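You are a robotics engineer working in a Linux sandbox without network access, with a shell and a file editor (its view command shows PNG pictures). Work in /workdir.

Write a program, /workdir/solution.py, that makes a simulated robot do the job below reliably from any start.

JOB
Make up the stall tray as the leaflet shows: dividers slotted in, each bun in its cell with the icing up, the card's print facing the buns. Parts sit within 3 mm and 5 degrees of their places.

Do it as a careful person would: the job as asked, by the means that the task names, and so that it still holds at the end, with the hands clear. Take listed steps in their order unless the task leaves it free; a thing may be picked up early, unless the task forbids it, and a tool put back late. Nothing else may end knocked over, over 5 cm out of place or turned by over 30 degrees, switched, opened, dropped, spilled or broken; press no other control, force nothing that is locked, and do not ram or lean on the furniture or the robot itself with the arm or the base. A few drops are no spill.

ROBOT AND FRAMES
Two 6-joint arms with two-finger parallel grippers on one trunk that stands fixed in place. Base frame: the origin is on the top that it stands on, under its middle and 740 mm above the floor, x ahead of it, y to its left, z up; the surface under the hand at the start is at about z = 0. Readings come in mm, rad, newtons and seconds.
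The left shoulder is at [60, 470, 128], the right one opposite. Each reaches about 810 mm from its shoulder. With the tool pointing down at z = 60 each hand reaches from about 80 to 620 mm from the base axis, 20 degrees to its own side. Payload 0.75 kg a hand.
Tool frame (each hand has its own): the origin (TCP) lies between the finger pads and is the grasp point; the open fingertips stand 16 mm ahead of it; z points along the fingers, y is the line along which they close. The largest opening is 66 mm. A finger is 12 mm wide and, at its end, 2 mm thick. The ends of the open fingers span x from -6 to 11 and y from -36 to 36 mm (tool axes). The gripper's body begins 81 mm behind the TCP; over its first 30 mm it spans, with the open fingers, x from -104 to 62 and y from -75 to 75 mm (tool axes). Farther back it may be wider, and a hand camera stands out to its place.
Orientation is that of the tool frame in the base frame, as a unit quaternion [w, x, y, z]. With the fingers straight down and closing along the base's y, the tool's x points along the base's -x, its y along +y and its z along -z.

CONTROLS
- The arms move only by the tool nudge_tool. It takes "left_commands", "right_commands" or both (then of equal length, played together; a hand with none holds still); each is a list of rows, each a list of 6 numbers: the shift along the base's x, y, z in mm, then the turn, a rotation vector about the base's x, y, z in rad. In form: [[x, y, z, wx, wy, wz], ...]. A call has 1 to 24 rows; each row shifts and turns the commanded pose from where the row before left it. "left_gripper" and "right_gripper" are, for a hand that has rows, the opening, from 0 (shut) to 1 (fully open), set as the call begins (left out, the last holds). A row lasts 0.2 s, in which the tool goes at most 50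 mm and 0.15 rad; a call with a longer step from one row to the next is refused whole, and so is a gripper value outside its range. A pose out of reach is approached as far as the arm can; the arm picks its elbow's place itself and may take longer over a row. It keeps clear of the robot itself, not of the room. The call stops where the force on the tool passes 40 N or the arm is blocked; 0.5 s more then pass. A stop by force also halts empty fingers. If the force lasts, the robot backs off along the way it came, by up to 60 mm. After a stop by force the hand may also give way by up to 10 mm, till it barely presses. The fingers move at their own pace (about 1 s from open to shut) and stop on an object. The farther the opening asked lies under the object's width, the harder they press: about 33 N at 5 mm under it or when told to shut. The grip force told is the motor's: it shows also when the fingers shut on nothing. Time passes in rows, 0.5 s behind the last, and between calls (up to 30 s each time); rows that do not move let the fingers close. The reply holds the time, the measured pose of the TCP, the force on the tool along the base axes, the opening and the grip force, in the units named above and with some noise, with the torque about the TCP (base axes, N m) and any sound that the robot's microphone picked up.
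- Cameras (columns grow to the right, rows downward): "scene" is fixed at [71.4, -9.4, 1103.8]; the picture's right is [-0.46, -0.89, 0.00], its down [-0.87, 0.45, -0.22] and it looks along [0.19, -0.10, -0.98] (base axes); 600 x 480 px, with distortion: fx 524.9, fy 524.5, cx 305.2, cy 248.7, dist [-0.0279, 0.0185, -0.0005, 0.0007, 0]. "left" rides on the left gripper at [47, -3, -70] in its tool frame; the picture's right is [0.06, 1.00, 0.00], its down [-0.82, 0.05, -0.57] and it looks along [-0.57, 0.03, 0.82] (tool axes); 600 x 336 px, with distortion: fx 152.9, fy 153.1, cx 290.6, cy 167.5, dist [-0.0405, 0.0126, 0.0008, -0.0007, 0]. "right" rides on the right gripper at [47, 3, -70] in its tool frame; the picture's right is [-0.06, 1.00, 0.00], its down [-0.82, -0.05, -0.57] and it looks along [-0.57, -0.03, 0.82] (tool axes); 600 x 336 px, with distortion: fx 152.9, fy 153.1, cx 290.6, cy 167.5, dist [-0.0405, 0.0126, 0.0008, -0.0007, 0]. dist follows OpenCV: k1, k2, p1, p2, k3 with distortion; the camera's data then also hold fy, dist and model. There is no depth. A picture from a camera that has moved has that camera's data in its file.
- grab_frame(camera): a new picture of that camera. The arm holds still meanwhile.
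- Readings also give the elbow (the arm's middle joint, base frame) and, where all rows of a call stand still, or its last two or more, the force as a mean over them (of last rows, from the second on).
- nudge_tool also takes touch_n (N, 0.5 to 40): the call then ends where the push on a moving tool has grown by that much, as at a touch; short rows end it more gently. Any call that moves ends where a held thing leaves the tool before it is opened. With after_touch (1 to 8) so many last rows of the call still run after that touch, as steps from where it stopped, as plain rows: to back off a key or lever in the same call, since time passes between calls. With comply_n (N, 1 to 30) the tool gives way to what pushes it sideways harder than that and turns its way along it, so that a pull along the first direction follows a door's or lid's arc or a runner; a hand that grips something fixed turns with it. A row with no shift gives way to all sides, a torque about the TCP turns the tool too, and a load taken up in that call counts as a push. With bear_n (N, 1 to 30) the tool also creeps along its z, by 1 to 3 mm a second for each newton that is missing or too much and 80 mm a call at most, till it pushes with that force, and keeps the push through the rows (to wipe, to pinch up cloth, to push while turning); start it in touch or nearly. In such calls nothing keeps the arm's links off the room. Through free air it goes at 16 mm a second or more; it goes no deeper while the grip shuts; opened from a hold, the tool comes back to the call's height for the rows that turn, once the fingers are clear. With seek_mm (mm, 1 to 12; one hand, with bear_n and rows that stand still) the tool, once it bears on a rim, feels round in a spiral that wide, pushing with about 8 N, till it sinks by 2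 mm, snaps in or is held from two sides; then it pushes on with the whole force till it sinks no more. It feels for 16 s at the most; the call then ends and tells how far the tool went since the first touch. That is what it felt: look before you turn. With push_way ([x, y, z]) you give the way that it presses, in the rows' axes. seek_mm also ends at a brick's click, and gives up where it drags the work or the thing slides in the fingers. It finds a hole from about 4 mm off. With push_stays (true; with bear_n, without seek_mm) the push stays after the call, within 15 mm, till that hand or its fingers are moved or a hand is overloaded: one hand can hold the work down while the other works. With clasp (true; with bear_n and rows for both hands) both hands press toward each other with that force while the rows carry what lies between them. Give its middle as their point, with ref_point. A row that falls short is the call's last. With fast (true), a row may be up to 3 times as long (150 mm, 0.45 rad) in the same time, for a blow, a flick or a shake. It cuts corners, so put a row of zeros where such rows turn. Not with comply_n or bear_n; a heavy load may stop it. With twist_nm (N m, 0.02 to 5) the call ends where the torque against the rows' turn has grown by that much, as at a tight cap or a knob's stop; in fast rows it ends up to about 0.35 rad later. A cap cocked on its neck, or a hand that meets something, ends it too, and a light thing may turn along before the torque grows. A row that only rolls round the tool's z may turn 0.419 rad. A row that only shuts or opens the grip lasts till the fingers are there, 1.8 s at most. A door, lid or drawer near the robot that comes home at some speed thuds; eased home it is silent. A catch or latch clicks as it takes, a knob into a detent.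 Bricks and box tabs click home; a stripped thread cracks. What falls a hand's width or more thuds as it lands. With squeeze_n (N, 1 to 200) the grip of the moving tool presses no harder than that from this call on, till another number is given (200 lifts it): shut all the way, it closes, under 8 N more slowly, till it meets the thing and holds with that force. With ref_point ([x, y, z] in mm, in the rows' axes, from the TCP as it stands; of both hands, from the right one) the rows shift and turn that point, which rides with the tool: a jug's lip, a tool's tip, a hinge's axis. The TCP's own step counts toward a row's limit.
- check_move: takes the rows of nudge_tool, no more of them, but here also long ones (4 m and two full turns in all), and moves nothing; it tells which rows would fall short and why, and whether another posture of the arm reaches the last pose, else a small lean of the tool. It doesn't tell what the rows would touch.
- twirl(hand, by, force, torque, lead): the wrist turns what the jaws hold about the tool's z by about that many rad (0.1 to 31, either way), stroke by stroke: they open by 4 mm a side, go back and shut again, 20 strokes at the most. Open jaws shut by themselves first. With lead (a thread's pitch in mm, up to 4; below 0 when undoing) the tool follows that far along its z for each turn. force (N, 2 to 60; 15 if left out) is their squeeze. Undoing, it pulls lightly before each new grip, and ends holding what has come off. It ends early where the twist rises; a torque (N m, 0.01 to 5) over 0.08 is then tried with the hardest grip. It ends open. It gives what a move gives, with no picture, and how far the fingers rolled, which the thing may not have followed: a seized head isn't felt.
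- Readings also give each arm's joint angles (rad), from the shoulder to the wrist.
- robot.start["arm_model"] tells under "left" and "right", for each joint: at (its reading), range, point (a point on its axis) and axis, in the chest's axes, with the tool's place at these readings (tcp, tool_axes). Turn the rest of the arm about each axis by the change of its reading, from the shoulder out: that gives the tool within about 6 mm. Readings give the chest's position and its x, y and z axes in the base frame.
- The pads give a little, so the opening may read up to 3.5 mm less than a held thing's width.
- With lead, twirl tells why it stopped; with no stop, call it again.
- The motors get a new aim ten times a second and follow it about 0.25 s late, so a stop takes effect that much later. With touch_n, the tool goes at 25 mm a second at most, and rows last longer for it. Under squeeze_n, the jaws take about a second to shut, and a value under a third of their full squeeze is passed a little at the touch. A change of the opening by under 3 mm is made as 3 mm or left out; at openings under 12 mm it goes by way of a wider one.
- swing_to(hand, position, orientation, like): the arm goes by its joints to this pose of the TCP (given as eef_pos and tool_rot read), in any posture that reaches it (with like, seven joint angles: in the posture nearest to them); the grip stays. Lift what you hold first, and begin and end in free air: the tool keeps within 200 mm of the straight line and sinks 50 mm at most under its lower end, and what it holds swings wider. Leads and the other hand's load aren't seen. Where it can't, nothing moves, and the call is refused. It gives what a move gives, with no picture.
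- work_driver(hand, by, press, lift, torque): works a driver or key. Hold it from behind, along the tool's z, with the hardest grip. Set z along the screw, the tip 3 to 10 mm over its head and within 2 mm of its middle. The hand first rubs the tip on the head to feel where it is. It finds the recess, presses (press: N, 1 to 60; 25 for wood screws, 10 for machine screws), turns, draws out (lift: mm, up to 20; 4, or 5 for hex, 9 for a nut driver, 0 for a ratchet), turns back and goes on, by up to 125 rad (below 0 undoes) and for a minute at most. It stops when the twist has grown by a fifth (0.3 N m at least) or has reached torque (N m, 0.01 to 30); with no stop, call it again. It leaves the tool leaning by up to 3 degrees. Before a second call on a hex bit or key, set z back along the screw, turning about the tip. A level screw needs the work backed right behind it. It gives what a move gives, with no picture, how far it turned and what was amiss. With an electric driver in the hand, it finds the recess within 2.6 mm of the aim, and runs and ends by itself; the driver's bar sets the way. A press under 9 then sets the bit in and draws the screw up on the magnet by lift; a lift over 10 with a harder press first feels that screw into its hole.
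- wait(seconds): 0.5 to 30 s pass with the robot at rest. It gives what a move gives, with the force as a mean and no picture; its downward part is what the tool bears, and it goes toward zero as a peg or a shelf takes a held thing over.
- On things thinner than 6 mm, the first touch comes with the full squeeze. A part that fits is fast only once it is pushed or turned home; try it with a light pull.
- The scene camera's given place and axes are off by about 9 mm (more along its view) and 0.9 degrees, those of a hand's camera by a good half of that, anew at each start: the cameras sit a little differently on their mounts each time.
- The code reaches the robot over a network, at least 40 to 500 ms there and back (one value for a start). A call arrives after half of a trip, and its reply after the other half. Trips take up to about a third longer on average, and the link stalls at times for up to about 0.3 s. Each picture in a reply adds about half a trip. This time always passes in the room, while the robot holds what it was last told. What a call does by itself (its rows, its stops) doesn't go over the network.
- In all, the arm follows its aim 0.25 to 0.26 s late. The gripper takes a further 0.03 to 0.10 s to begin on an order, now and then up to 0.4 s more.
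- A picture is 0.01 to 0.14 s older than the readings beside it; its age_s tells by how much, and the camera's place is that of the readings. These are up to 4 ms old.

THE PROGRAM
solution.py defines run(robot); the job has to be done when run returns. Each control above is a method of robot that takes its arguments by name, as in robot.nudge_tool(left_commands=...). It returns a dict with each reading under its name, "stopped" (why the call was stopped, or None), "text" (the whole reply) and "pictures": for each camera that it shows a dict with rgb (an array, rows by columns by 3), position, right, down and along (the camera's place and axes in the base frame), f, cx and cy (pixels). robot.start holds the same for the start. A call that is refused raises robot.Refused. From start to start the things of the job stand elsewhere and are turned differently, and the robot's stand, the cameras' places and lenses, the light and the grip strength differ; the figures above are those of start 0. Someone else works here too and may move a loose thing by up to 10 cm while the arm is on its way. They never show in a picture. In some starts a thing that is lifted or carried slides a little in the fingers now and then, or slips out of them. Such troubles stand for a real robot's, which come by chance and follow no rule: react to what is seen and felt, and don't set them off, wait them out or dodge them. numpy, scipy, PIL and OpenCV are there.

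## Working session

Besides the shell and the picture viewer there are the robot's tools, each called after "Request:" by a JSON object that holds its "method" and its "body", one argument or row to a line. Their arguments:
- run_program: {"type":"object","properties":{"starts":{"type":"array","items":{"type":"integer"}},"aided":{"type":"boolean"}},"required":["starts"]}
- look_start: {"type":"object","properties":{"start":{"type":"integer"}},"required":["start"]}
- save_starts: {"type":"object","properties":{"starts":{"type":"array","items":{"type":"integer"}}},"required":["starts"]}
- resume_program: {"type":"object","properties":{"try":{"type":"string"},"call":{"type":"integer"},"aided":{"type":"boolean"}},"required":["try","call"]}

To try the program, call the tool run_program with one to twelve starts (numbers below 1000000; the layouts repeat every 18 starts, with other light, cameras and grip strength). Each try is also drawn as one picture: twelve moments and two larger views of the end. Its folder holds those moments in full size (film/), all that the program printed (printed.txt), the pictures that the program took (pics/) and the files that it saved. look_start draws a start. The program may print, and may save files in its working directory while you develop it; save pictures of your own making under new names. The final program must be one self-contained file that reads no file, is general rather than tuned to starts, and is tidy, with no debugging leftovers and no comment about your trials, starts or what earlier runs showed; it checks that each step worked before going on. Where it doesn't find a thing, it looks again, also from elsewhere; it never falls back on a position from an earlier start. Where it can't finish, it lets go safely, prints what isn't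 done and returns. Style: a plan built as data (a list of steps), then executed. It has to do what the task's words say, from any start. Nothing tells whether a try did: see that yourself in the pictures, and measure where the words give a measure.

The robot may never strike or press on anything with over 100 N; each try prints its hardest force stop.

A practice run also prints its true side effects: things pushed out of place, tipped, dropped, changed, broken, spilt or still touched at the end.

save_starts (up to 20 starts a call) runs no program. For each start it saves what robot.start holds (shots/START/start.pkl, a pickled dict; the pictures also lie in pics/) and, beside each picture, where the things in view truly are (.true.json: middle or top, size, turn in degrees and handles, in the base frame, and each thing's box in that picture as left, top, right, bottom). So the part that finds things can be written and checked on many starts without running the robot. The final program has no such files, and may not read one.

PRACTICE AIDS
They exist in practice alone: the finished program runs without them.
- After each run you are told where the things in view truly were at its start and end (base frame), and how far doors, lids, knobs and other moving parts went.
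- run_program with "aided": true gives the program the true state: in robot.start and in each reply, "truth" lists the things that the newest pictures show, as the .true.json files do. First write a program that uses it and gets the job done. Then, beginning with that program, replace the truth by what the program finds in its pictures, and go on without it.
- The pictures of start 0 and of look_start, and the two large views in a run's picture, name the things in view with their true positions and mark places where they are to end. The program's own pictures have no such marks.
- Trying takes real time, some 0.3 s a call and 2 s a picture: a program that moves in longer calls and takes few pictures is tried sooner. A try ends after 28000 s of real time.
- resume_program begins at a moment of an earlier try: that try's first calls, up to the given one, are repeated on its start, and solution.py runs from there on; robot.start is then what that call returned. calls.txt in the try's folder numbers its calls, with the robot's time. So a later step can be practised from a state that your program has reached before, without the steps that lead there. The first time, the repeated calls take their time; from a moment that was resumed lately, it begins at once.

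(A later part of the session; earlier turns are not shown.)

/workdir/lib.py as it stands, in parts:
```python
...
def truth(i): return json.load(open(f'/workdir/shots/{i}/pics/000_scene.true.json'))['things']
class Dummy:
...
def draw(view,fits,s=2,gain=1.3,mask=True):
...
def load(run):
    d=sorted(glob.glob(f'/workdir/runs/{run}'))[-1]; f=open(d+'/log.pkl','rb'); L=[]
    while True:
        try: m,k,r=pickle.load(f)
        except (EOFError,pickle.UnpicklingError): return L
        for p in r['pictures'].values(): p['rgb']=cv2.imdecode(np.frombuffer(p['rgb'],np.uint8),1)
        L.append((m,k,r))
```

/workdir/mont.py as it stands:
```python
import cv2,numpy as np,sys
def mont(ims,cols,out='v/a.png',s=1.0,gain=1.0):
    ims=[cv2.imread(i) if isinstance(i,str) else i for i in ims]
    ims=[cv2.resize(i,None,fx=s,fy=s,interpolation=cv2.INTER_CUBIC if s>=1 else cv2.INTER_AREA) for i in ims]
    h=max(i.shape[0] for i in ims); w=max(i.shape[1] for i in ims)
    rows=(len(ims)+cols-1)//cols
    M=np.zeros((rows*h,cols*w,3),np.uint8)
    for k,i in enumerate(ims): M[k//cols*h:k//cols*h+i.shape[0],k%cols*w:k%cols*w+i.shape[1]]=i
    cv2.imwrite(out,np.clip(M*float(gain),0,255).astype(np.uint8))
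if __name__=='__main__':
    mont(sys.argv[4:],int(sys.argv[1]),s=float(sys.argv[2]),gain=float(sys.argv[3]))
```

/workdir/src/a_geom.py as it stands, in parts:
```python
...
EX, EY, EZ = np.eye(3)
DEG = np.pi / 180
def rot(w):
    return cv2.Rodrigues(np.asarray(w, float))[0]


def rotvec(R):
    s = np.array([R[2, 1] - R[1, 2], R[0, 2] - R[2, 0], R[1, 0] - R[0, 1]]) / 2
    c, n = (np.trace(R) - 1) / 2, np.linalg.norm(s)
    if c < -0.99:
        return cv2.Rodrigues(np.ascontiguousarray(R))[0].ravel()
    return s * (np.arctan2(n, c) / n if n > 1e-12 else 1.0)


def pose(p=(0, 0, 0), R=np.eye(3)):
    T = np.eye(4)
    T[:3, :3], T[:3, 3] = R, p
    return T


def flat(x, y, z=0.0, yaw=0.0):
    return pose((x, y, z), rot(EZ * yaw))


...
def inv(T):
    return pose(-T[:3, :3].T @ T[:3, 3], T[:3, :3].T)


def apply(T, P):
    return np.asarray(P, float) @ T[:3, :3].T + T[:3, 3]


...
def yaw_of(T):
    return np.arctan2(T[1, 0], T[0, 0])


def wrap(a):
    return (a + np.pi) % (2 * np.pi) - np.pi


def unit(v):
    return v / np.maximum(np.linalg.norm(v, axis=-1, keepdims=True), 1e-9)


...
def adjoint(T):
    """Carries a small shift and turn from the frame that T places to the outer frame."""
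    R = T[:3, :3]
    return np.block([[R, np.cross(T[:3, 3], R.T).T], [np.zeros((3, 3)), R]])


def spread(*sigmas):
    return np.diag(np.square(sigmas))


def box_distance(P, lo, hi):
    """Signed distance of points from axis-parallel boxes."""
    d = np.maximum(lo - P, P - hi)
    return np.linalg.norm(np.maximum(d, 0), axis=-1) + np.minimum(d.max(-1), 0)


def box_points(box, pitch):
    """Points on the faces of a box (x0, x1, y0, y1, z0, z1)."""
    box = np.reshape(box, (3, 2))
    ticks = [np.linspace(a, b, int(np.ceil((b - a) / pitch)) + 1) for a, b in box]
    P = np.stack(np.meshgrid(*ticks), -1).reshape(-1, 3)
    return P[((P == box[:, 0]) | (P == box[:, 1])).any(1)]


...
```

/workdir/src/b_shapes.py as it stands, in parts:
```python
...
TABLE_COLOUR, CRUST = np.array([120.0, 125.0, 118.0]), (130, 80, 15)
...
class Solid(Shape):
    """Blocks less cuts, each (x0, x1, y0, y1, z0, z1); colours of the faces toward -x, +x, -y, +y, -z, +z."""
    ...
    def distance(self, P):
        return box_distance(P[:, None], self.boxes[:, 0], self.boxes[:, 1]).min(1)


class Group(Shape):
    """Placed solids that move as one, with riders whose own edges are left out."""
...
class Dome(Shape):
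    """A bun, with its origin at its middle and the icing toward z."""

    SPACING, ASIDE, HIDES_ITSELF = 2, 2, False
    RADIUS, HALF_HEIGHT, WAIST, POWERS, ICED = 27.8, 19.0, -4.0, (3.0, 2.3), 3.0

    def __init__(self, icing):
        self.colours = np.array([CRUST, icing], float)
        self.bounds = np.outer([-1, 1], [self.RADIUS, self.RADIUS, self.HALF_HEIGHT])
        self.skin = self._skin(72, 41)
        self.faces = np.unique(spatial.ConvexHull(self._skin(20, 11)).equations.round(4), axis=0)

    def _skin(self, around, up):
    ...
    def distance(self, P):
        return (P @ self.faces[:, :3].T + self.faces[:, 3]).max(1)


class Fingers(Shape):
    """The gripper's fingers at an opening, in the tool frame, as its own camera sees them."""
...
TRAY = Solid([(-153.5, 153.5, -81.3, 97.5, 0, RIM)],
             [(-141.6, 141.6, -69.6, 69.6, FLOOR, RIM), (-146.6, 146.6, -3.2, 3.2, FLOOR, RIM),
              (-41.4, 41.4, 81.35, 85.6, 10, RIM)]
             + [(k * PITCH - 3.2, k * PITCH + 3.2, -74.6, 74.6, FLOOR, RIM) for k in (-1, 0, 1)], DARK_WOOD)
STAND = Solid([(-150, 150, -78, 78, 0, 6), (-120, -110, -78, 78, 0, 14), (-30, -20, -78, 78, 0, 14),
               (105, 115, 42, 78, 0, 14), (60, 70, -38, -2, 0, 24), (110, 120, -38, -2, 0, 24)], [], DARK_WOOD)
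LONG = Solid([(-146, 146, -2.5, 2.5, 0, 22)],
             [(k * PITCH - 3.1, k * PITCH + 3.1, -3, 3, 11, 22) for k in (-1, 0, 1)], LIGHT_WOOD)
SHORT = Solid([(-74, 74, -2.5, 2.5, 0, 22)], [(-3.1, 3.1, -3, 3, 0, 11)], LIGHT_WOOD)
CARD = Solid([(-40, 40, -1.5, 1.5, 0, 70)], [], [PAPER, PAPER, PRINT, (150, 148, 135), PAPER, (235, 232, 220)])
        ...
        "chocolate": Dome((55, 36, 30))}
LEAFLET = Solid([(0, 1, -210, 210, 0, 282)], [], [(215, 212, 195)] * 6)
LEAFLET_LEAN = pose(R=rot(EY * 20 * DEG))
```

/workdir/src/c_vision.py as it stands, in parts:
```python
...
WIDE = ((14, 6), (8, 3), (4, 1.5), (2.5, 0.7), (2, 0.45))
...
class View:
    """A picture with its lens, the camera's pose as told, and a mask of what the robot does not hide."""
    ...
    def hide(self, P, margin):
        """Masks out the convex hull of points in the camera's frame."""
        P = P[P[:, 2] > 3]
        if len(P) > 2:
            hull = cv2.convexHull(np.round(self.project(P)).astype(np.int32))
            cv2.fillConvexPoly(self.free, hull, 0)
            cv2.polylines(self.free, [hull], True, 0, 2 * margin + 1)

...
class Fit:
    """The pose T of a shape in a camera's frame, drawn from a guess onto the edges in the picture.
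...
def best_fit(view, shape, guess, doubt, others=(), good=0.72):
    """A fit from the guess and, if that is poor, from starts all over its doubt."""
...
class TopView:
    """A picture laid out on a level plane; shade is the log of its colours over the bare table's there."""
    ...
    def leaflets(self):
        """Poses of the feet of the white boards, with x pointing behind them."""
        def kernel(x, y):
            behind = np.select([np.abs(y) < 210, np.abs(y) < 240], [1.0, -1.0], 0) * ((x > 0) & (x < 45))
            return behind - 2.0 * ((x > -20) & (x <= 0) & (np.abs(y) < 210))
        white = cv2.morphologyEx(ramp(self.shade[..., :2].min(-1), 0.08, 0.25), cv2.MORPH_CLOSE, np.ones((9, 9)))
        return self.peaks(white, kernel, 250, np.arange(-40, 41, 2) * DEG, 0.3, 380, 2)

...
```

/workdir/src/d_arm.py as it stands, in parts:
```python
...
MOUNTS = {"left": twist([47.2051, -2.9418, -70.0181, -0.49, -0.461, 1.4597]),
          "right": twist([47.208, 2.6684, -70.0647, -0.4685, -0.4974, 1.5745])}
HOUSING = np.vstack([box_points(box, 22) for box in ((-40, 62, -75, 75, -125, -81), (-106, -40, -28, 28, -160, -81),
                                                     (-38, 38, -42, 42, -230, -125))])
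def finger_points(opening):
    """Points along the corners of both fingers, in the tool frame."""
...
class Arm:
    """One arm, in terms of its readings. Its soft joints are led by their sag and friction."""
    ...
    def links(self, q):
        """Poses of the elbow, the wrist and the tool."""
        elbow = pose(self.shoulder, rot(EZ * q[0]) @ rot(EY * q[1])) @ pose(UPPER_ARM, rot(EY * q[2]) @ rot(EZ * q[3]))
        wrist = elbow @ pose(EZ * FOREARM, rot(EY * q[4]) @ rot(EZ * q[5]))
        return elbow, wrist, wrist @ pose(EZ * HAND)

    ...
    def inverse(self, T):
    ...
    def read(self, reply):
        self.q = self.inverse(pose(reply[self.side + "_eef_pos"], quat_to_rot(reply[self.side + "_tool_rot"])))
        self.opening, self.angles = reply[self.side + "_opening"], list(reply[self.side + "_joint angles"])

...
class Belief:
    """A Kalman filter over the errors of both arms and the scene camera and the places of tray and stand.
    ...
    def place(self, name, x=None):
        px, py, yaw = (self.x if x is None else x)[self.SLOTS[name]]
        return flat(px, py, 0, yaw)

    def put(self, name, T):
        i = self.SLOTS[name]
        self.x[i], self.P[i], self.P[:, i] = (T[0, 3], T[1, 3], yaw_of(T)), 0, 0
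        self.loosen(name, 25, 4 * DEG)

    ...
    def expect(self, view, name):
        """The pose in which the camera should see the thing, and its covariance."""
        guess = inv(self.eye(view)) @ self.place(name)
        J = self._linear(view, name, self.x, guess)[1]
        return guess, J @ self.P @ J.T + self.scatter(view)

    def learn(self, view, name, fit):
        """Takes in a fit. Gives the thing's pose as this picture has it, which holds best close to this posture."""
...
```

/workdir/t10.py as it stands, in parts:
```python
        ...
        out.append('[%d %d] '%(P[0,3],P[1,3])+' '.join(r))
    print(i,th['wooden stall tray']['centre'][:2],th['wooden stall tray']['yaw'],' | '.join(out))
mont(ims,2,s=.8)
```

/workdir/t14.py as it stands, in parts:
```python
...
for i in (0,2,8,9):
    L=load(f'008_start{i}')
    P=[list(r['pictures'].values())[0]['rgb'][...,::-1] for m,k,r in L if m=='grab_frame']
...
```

View /workdir/v/a.png

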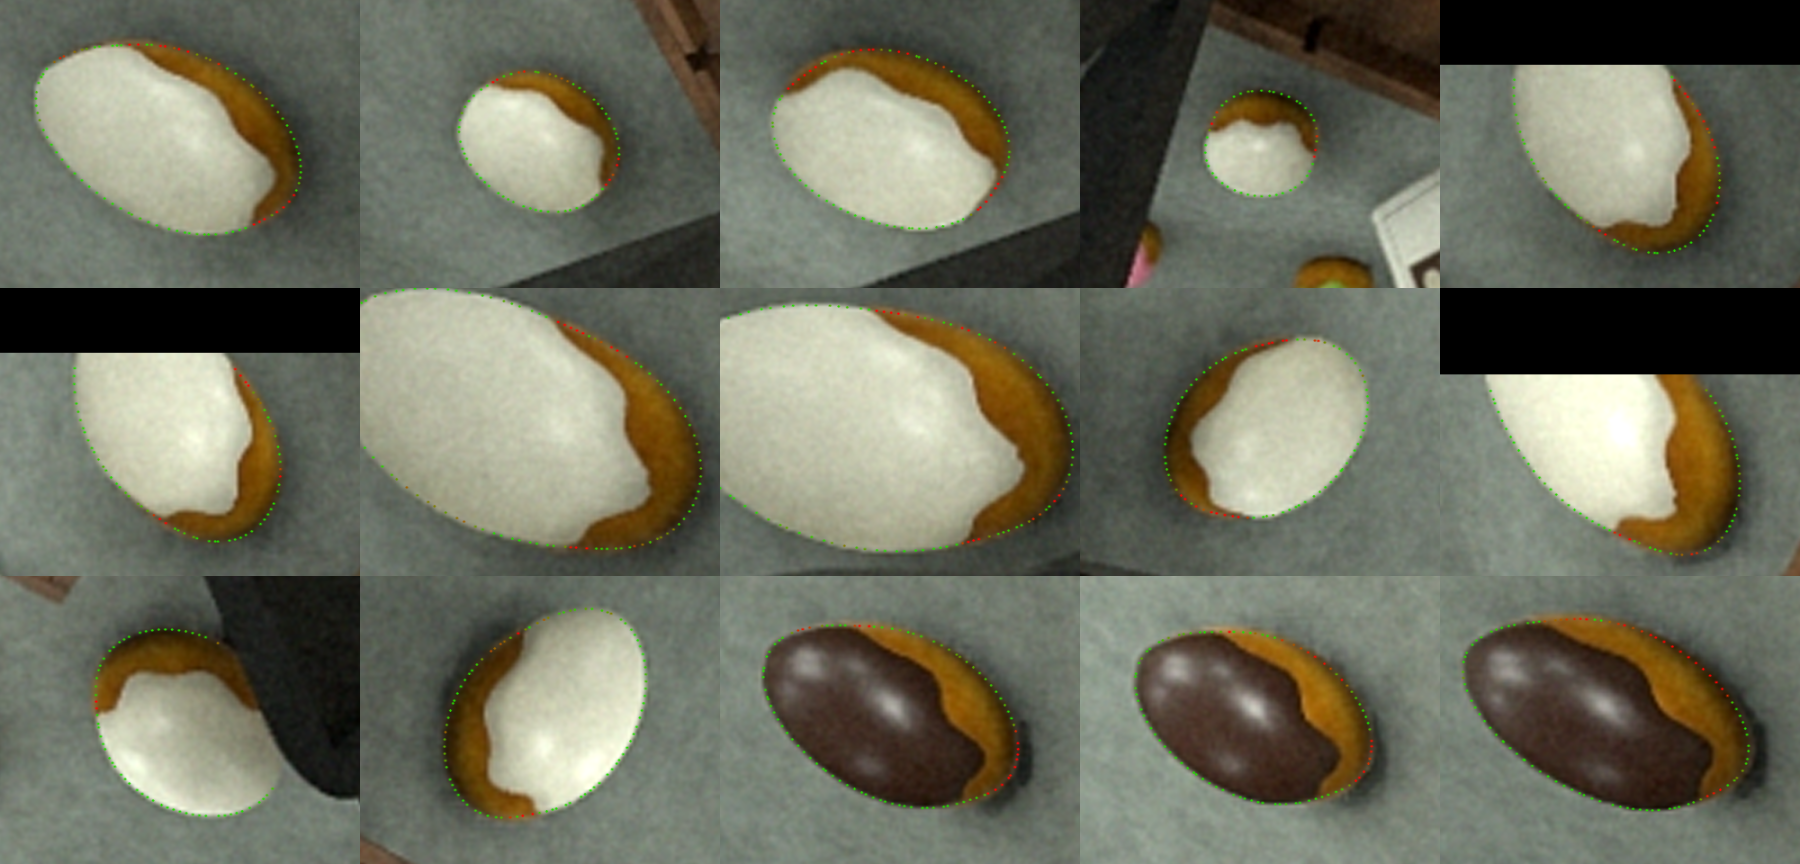

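```bash
cd /workdir && sed -i 's/27.8, 19.0, -4.0, (3.0, 2.3), 3.0/27.0, 19.0, -1.0, (4.0, 2.8), 5.0/' src/b_shapes.py && cat > src/e_bench.py <<'E'


# ---------------------------------------------------------------- what stands where

POLE = Solid([(-50, 50, -50, 50, 0, 90), (-25, 25, -25, 25, 0, 1100)], [], [TABLE_COLOUR] * 6)
PLINTH = Solid([(-200, 105, -105, 105, 0, 22), (-70, 70, -70, 70, 0, 170)], [], [TABLE_COLOUR] * 6)
BOARD = Solid([(0, 170, -212, 212, -60, 285)], [], [TABLE_COLOUR] * 6)
BALL = np.array([[x, y, z] for x in (-1, 0, 1) for y in (-1, 0, 1) for z in (-1, 0, 1)], float)


class Part:
    """A loose thing: what it is on (table, stand, tray or a hand) and its pose there."""

    def __init__(self, name, shape, on, at):
        self.name, self.shape, self.on, self.at, self.doubt = name, shape, on, at, None
        self.hull = shape.skin[::37] if isinstance(shape, Dome) else box_points(shape.bounds.T, 12)


class Bench:
    """The robot's picture of the work table, kept up from its cameras."""

    def __init__(self, robot):
        self.robot, self.arms = robot, {side: Arm(robot, side) for side in MOUNTS}
        self.belief, self.found, self.leaflets = Belief(self.arms), set(), []
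        self.parts = [Part("long divider", LONG, "stand", flat(0, 60, 6)), Part("card", CARD, "stand", flat(90, -19.5, 6))]
        self.parts += [Part("short divider", SHORT, "stand", flat(-70, y, 6)) for y in (20, -20, -60)]

    def frame(self, name):
        if name in self.arms:
            return self.belief.tool(self.arms[name])
        return np.eye(4) if name == "table" else self.belief.place(name)

    def where(self, part):
        return self.frame(part.on) @ part.at

    def on(self, name):
        return [part for part in self.parts if part.on == name]

    def bodies(self, but=()):
        """The kit as placed shapes, but for the given parts and all that is on the given carriers."""
        fixtures = [(shape, self.frame(name)) for name, shape in (("tray", TRAY), ("stand", STAND))
                    if name in self.found and name not in but]
        return fixtures + [(part.shape, self.where(part)) for part in self.parts
                           if part not in but and part.on not in but and (part.on != "stand" or "stand" in self.found)]

    def limbs(self, arm):
        """Sets of points whose hulls cover the arm."""
        elbow, wrist, _ = arm.links(arm.q)
        joints, tool = [arm.shoulder * [1, 1, 0], arm.shoulder, elbow[:3, 3], wrist[:3, 3]], self.frame(arm.side)
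        return ([np.vstack([a + 55 * unit(BALL), b + 55 * unit(BALL)]) for a, b in zip(joints[:-1], joints[1:])]
                + [apply(tool, HOUSING), apply(tool, finger_points(arm.opening))])

    def look(self, camera):
        view = View(camera, self.robot.grab_frame(camera=camera)["pictures"][camera])
        if camera in self.arms:
            self.arms[camera].q = self.arms[camera].inverse(view.told @ inv(MOUNTS[camera]))
        self.mask(view)
        return view

    def mask(self, view):
        view.free[:] = 1
        back = inv(self.belief.eye(view))
        for arm in self.arms.values():
            if arm.side == view.camera:
                for hull in Fingers(arm.opening).hulls:
                    view.hide(apply(inv(arm.mount), hull), 2)
            else:
                for limb in self.limbs(arm):
                    view.hide(apply(back, limb), 3)
        view.hide(apply(back, np.vstack([50 * BALL * [1, 1, 0.2], 28 * BALL + 90 * EZ])), 0)
        view.hide(apply(back, np.vstack([22 * BALL, 22 * BALL + 900 * EZ])), 0)

    def find_fingers(self, view):
        """Learns how the camera sits on its hand from the fingers in its picture; tells whether they were found."""
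        arm, told = self.arms[view.camera], inv(MOUNTS[view.camera])
        view.free[:], carry = 1, adjoint(inv(told))
        doubt, fingers = carry @ spread(3, 3, 6, *[0.35 * DEG] * 3) @ carry.T, Fingers(arm.opening)
        fit = max((Fit(view, fingers, told, doubt, (), WIDE, pose((x, 0, z)) @ told)
                   for x in (-6, -2, 2, 6) for z in (-12, -6, 0, 6, 12)), key=lambda fit: fit.score)
        if fit.score > 0.66:
            arm.mount = inv(fit.T)
        self.mask(view)
        return fit.score > 0.66

    def fixture(self, name):
        riders = [(part.shape, part.at) for part in self.on(name)]
        return Group([(TRAY, np.eye(4))], riders) if name == "tray" else Group([(STAND, np.eye(4)), *riders])

    def others(self, view, but):
        back = inv(self.belief.eye(view))
        return [(shape, back @ T) for shape, T in self.bodies(but)]

    def sight(self, view, name):
        """The pose of the tray or stand as the picture has it, or None where it is not seen near its place."""
        fit = best_fit(view, self.fixture(name), *self.belief.expect(view, name), self.others(view, [name]))
        return self.belief.learn(view, name, fit) if fit.score > 0.5 and fit.count > 120 else None

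    def search(self, view, name):
        """Looks for the tray or stand all over the picture; tells whether it was found."""
        eye, fits = self.belief.eye(view), []
        for spot in TopView(view, eye, 18).fixtures():
            rivals = {(other, turn): Fit(view, self.fixture(other), inv(eye) @ spot @ flat(0, 0, 0, turn) @ flat(0, y),
                                         spread(12, 12, 8, 0.04, 0.04, 0.06))
                      for other, y in (("tray", -8), ("stand", 0)) for turn in (0, np.pi)}
            first, second = sorted(rivals, key=lambda key: -rivals[key].score)[:2]
            if first[0] == name and rivals[first].score > max(0.55, rivals[second].score + 0.04):
                fits.append(rivals[first])
        fits = [fit for fit in fits if fit.count > 120]
        if fits:
            self.belief.put(name, eye @ max(fits, key=lambda fit: fit.score).T)
            self.found.add(name)
        return bool(fits) and self.sight(view, name) is not None

    def find_leaflets(self, view):
        eye = self.belief.eye(view)
        for foot in TopView(view, eye, 0).leaflets():
            fit = Fit(view, LEAFLET, inv(eye) @ foot @ LEAFLET_LEAN, spread(15, 40, 6, 0.02, 0.03, 0.05))
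            yield foot, fit

    def clearance(self, P, but=()):
        """Distance of points from the table and all that stands on it."""
        fixed = [(POLE, np.eye(4))] + [(PLINTH, flat(*arm.shoulder[:2])) for arm in self.arms.values()]
        room = P[:, 2].copy()
        for shape, T in self.bodies(but) + fixed + [(BOARD, T) for T in self.leaflets]:
            Q = apply(inv(T), P)
            rough = box_distance(Q, *shape.bounds)
            near = rough < 15
            rough[near] = shape.distance(Q[near])
            room = np.minimum(room, rough)
        return room

    def room(self, arm, postures, opening, load=None, but=()):
        """How much room the arm and its load (points in the tool frame) have in each of the postures."""
        hand = np.vstack([HOUSING, finger_points(opening), *([] if load is None else [load])])
        girth = np.r_[np.full(8, 45), np.full(len(HOUSING), 8), np.zeros(len(hand) - len(HOUSING))]
        P = np.vstack([np.vstack([np.linspace(*[T[:3, 3] for T in arm.links(q)[:2]], 8),
                                  apply(self.belief.tool(arm, q), hand)]) for q in postures])
        return (self.clearance(P, [*but, arm.side]).reshape(len(postures), -1) - girth).min(1)
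E
cat >> lib.py <<'E'
class Replay:
    def __init__(s,L): s.L=L; s.start=L[0][2]; s.i=0; s.Refused=type('Refused',(Exception,),{})
    def __getattr__(s,m):
        def call(**k):
            s.i+=1
            if s.i>=len(s.L): raise SystemExit('log ended')
            if s.L[s.i][0]!=m: raise SystemExit(f'diverged at {s.i}: {m} vs {s.L[s.i][0]}')
            return s.L[s.i][2]
        return call
def views(L,b):
    """steps through a log, keeping the bench's arms up"""
    for n,(m,k,r) in enumerate(L):
        if 'time' in r:
            for a in b.arms.values(): a.read(r)
        if m=='grab_frame':
            b.robot=type('R',(),{'grab_frame':staticmethod(lambda camera:r)}); yield n,b.look(k['camera'])
E
cat > t17.py <<'E'
from lib import *
ims=[]
for i in range(12):
    L=load(f'008_start{i}'); b=Bench(Dummy(L[0][2])); out=[]; t=time.time()
    for k,(n,v) in enumerate(views(L,b)):
        if k in(1,2,4): continue
        o=v.camera[0]+':'
        if k: o+='F' if b.find_fingers(v) else '-'
        for nm in('tray','stand'):
            if nm in b.found: o+=nm[0] if b.sight(v,nm) is not None else '-'
            else: o+=nm[0].upper() if b.search(v,nm) else '?'
        if k==0:
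            E=b.belief.eye(v); fs=list(b.find_leaflets(v)); lf=[(T[:2,3],'%.2f'%f.score,f.count,(E@f.T)[:3,3].round(),(rotvec((E@f.T)[:3,:3])/DEG).round()) for T,f in fs]
            ims.append(draw(v,[f for T,f in fs],1))
        out.append(o)
    th={t['name']:t for t in truth(i)}; tr=th['wooden stall tray']; l=th.get('leaflet')
    print(i,*out,(b.frame('tray')@flat(0,8))[:2,3]-tr['centre'][:2],round(wrap(yaw_of(b.frame('tray'))-tr['yaw']*DEG)/DEG,1),round(wrap(yaw_of(b.frame('stand'))-th['long divider']['yaw']*DEG)/DEG,1),'%.1fs'%(time.time()-t),l and np.subtract(l['centre'][:2],[96,0]),*lf)
mont(ims,4,s=.8)
E
python3 t17.py
```

```text
0 s:TS r:Fts l:Fts [ 8.77 -1.02] -1.0 -0.9 5.7s [543. -80.] (array([ 546., -112.]), '0.59', 282, array([ 555., -109.,  -15.]), array([-0., 25., -1.])) (array([ 729., -637.]), '0.17', 57, array([ 726., -624.,    1.]), array([  5.,  20., -29.]))
1 s:TS r:Fts l:Fts [2.74 1.94] 0.5 0.4 3.5s [542. -32.] (array([552., -31.]), '0.53', 242, array([558., -29.,  -8.]), array([-0., 24.,  2.])) (array([546., 614.]), '0.32', 78, array([549., 641.,  -0.]), array([-0., 20.,  0.]))
2 s:T? r:Ft? l:-tS [-3.41 -9.77] 0.2 0.4 7.6s [466. -45.] (array([465., -79.]), '0.65', 218, array([471., -81.,  -8.]), array([-2., 28., -0.])) (array([303., 641.]), '0.24', 155, array([310., 650.,  -4.]), array([-0., 17.,  4.]))
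3 s:TS r:Fts l:Fts [-4.25  5.65] -0.2 0.5 6.3s [540.  33.] (array([546.,  41.]), '0.36', 316, array([555.,  41., -10.]), array([-0., 20., -2.])) (array([768., 347.]), '0.27', 104, array([756., 339.,   2.]), array([ 0., 19., -1.]))
4 s:TS r:Ft- l:Fts [-2.33 -1.19] 0.4 0.2 4.2s [524.  21.] (array([540.,   5.]), '0.58', 290, array([542.,  10.,  -7.]), array([-1., 25.,  4.])) (array([ 744., -616.]), '0.14', 59, array([ 734., -607.,    1.]), array([  3.,  20., -17.]))
5 s:TS r:Fts l:Fts [-1.95 -0.46] -0.7 0.5 4.4s [530. -40.] (array([519., -43.]), '0.49', 247, array([526., -45., -13.]), array([ 0., 25., -2.])) (array([819., 389.]), '0.04', 228, array([815., 373.,  -0.]), array([ 0., 19., -0.]))
6 s:TS r:Fts l:Fts [-0.99  1.16] 0.8 -0.3 5.5s None (array([ 558., -166.]), '0.50', 227, array([ 564., -167.,  -13.]), array([ 0., 25., -2.])) (array([606., 629.]), '0.71', 123, array([617., 659.,  -7.]), array([ 4., 18.,  4.]))
7 s:TS r:Ft- l:Fts [ 2.92 -2.86] 0.3 -0.1 6.9s [535.  49.] (array([534.,  38.]), '0.50', 267, array([538.,  40.,  -8.]), array([-1., 25.,  1.])) (array([ 819., -478.]), '0.00', 108, array([ 819., -478.,    0.]), array([ 0., 20., -0.]))
8 s:?S r:FT- l:Fts [2.85 0.34] 0.2 -0.1 4.8s [493. -30.] (array([525.,  17.]), '0.29', 148, array([511., -48.,  18.]), array([-1., 23.,  6.])) (array([819., 611.]), '0.07', 189, array([817., 595.,   0.]), array([ 1., 21.,  3.]))
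9 s:TS r:Fts l:Fts [-3.13  7.08] -0.2 -0.5 4.5s None (array([501., -67.]), '0.48', 219, array([505., -73.,  -8.]), array([ 1., 28., -1.])) (array([582., 710.]), '0.48', 134, array([581., 766.,   3.]), array([  5.,  21., -11.]))
10 s:TS r:Fts l:Fts [-4.49  2.78] 0.1 0.3 5.4s None (array([ 525., -238.]), '0.51', 221, array([ 534., -236.,  -12.]), array([-0., 25., -3.])) (array([819., 176.]), '0.03', 214, array([820., 160.,  -0.]), array([ 0., 20.,  0.]))
11 s:TS r:Ft- l:Fts [-2.6  -0.42] -0.5 -0.5 7.2s [552.  34.] (array([546.,  44.]), '0.53', 233, array([556.,  44., -17.]), array([ 1., 28., -1.])) (array([ 819., -520.]), '0.02', 94, array([ 821., -520.,   -0.]), array([-0., 20.,  1.]))
```

View /workdir/v/a.png

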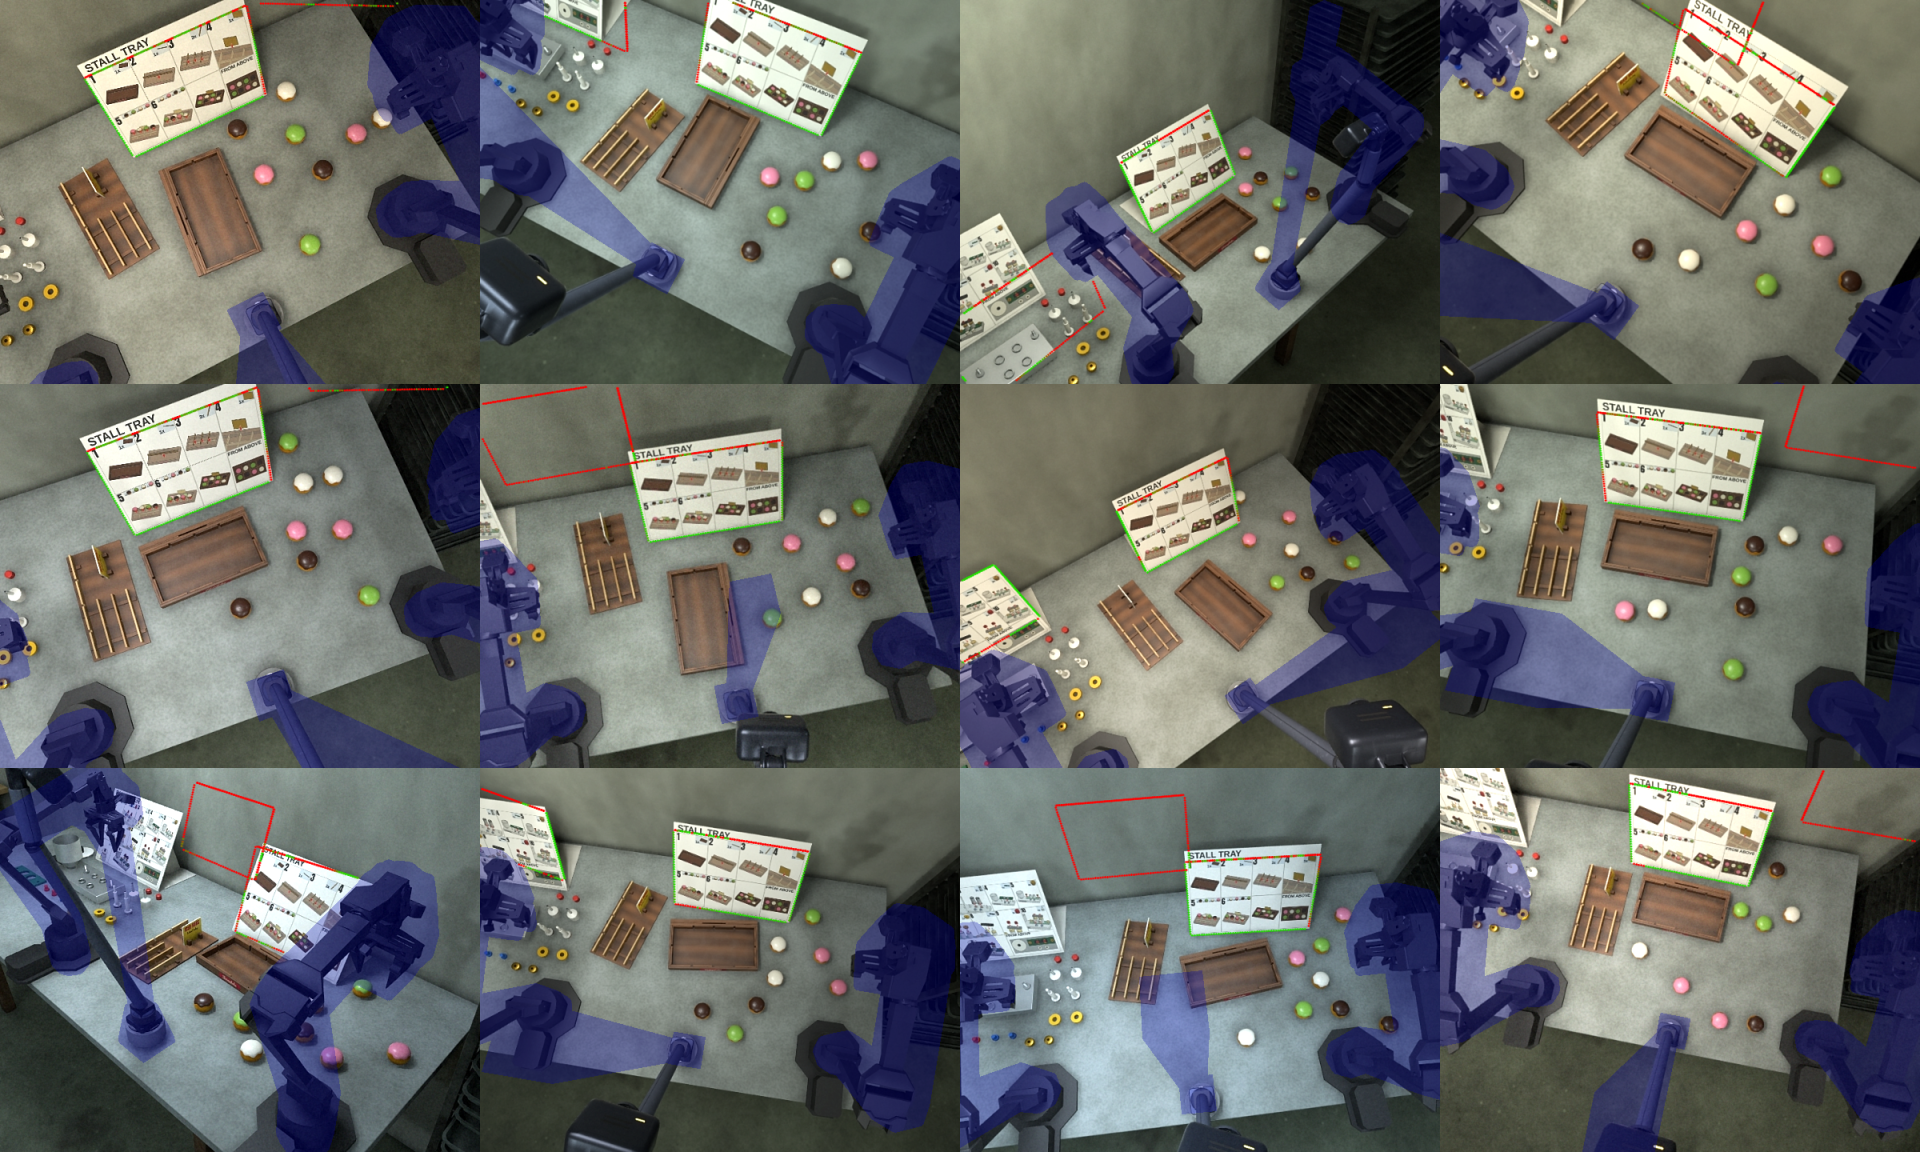

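```bash
cd /workdir && python3 - <<'E'
s=open('src/b_shapes.py').read()
s=s.replace('(0, 1, -210, 210, 0, 282)','(0, 1, -210, 210, 0, 297)').replace('rot(EY * 20 * DEG)','rot(EY * 27 * DEG)')
open('src/b_shapes.py','w').write(s)
s=open('src/e_bench.py').read()
s=s.replace('''        view.hide(apply(back, np.vstack([50 * BALL * [1, 1, 0.2], 28 * BALL + 90 * EZ])), 0)
        view.hide(apply(back, np.vstack([22 * BALL, 22 * BALL + 900 * EZ])), 0)
''','').replace('(-25, 25, -25, 25, 0, 1100)','(-100, 25, -25, 25, 0, 600)')
open('src/e_bench.py','w').write(s)
E
python3 t17.py | cut -c1-250
```

```text
0 s:TS r:Fts l:Fts [ 8.77 -1.02] -1.0 -0.9 5.3s [543. -80.] (array([ 546., -112.]), '0.86', 272, array([ 547., -109.,    3.]), array([-0., 31., -1.])) (array([ 729., -637.]), '0.17', 57, array([ 725., -624.,    1.]), array([  7.,  26., -28.]))
1 s:TS r:Fts l:Fts [2.28 2.07] 0.5 0.4 3.2s [542. -32.] (array([552., -31.]), '0.87', 221, array([547., -30.,  11.]), array([-1., 31.,  1.])) (array([546., 620.]), '0.33', 76, array([549., 651.,   0.]), array([-0., 27.,  0.]))
2 s:T? r:Ft? l:-tS [-3.41 -9.77] 0.2 0.4 6.9s [466. -45.] (array([465., -79.]), '0.86', 227, array([449., -63.,  22.]), array([-1., 31.,  1.])) (array([303., 641.]), '0.29', 151, array([299., 651.,  10.]), array([-0., 30.,  0.]))
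3 s:TS r:Fts l:Fts [-4.25  5.65] -0.2 0.5 5.9s [540.  33.] (array([546.,  41.]), '0.86', 328, array([542.,  40.,  12.]), array([-0., 31.,  0.])) (array([768., 347.]), '0.26', 104, array([755., 342.,   3.]), array([ 1., 26., -1.]))
4 s:TS r:Ft- l:Fts [-2.33 -1.19] 0.4 0.2 3.9s [524.  21.] (array([540.,   5.]), '0.86', 269, array([535.,   9.,  12.]), array([-2., 31.,  4.])) (array([ 744., -616.]), '0.15', 59, array([ 733., -613.,    2.]), array([  4.,  27., -17.]))
5 s:TS r:Fts l:Fts [-2.14 -0.19] -0.7 0.4 5.1s [530. -40.] (array([522., -40.]), '0.86', 259, array([520., -42.,   3.]), array([ 1., 31., -1.])) (array([ 819., -613.]), '0.08', 97, array([ 816., -608.,    0.]), array([ 0., 26.,  2.]))
6 s:TS r:Fts l:Fts [-0.99  1.16] 0.8 -0.3 5.5s None (array([ 558., -166.]), '0.85', 241, array([ 554., -164.,    9.]), array([ 1., 31., -1.])) (array([606., 629.]), '0.51', 125, array([609., 657.,  -1.]), array([ 2., 28.,  5.]))
7 s:TS r:Ft- l:Fts [ 2.92 -2.86] 0.3 -0.1 6.2s [535.  49.] (array([534.,  38.]), '0.86', 281, array([528.,  40.,  13.]), array([-1., 31.,  1.])) (array([ 819., -478.]), '0.00', 107, array([ 819., -478.,    0.]), array([-0., 27.,  0.]))
8 s:?S r:FT- l:Fts [3.73 1.57] 0.2 0.0 4.2s [493. -30.] (array([507., 740.]), '0.87', 135, array([488., 771.,  19.]), array([-0., 30., -0.])) (array([531.,  23.]), '0.81', 146, array([528., -14.,  -1.]), array([ 1., 30.,  6.]))
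9 s:TS r:Fts l:Fts [-3.13  7.08] -0.2 -0.5 4.0s None (array([501., -67.]), '0.87', 229, array([500., -73.,   3.]), array([ 1., 31., -1.])) (array([582., 710.]), '0.08', 165, array([566., 693.,   0.]), array([  4.,  24., -16.]))
10 s:TS r:Fts l:Fts [-4.45  2.94] 0.1 0.4 5.2s None (array([ 525., -238.]), '0.86', 231, array([ 523., -233.,    8.]), array([ 1., 32., -3.])) (array([819., 176.]), '0.02', 220, array([819., 161.,  -0.]), array([ 0., 27., -0.]))
11 s:TS r:Ft- l:Fts [-2.6  -0.42] -0.5 -0.5 6.8s [552.  34.] (array([546.,  44.]), '0.86', 244, array([551.,  44.,  -5.]), array([ 0., 31., -1.])) (array([ 819., -520.]), '0.02', 95, array([ 816., -508.,    0.]), array([ 0., 27., -1.]))
```

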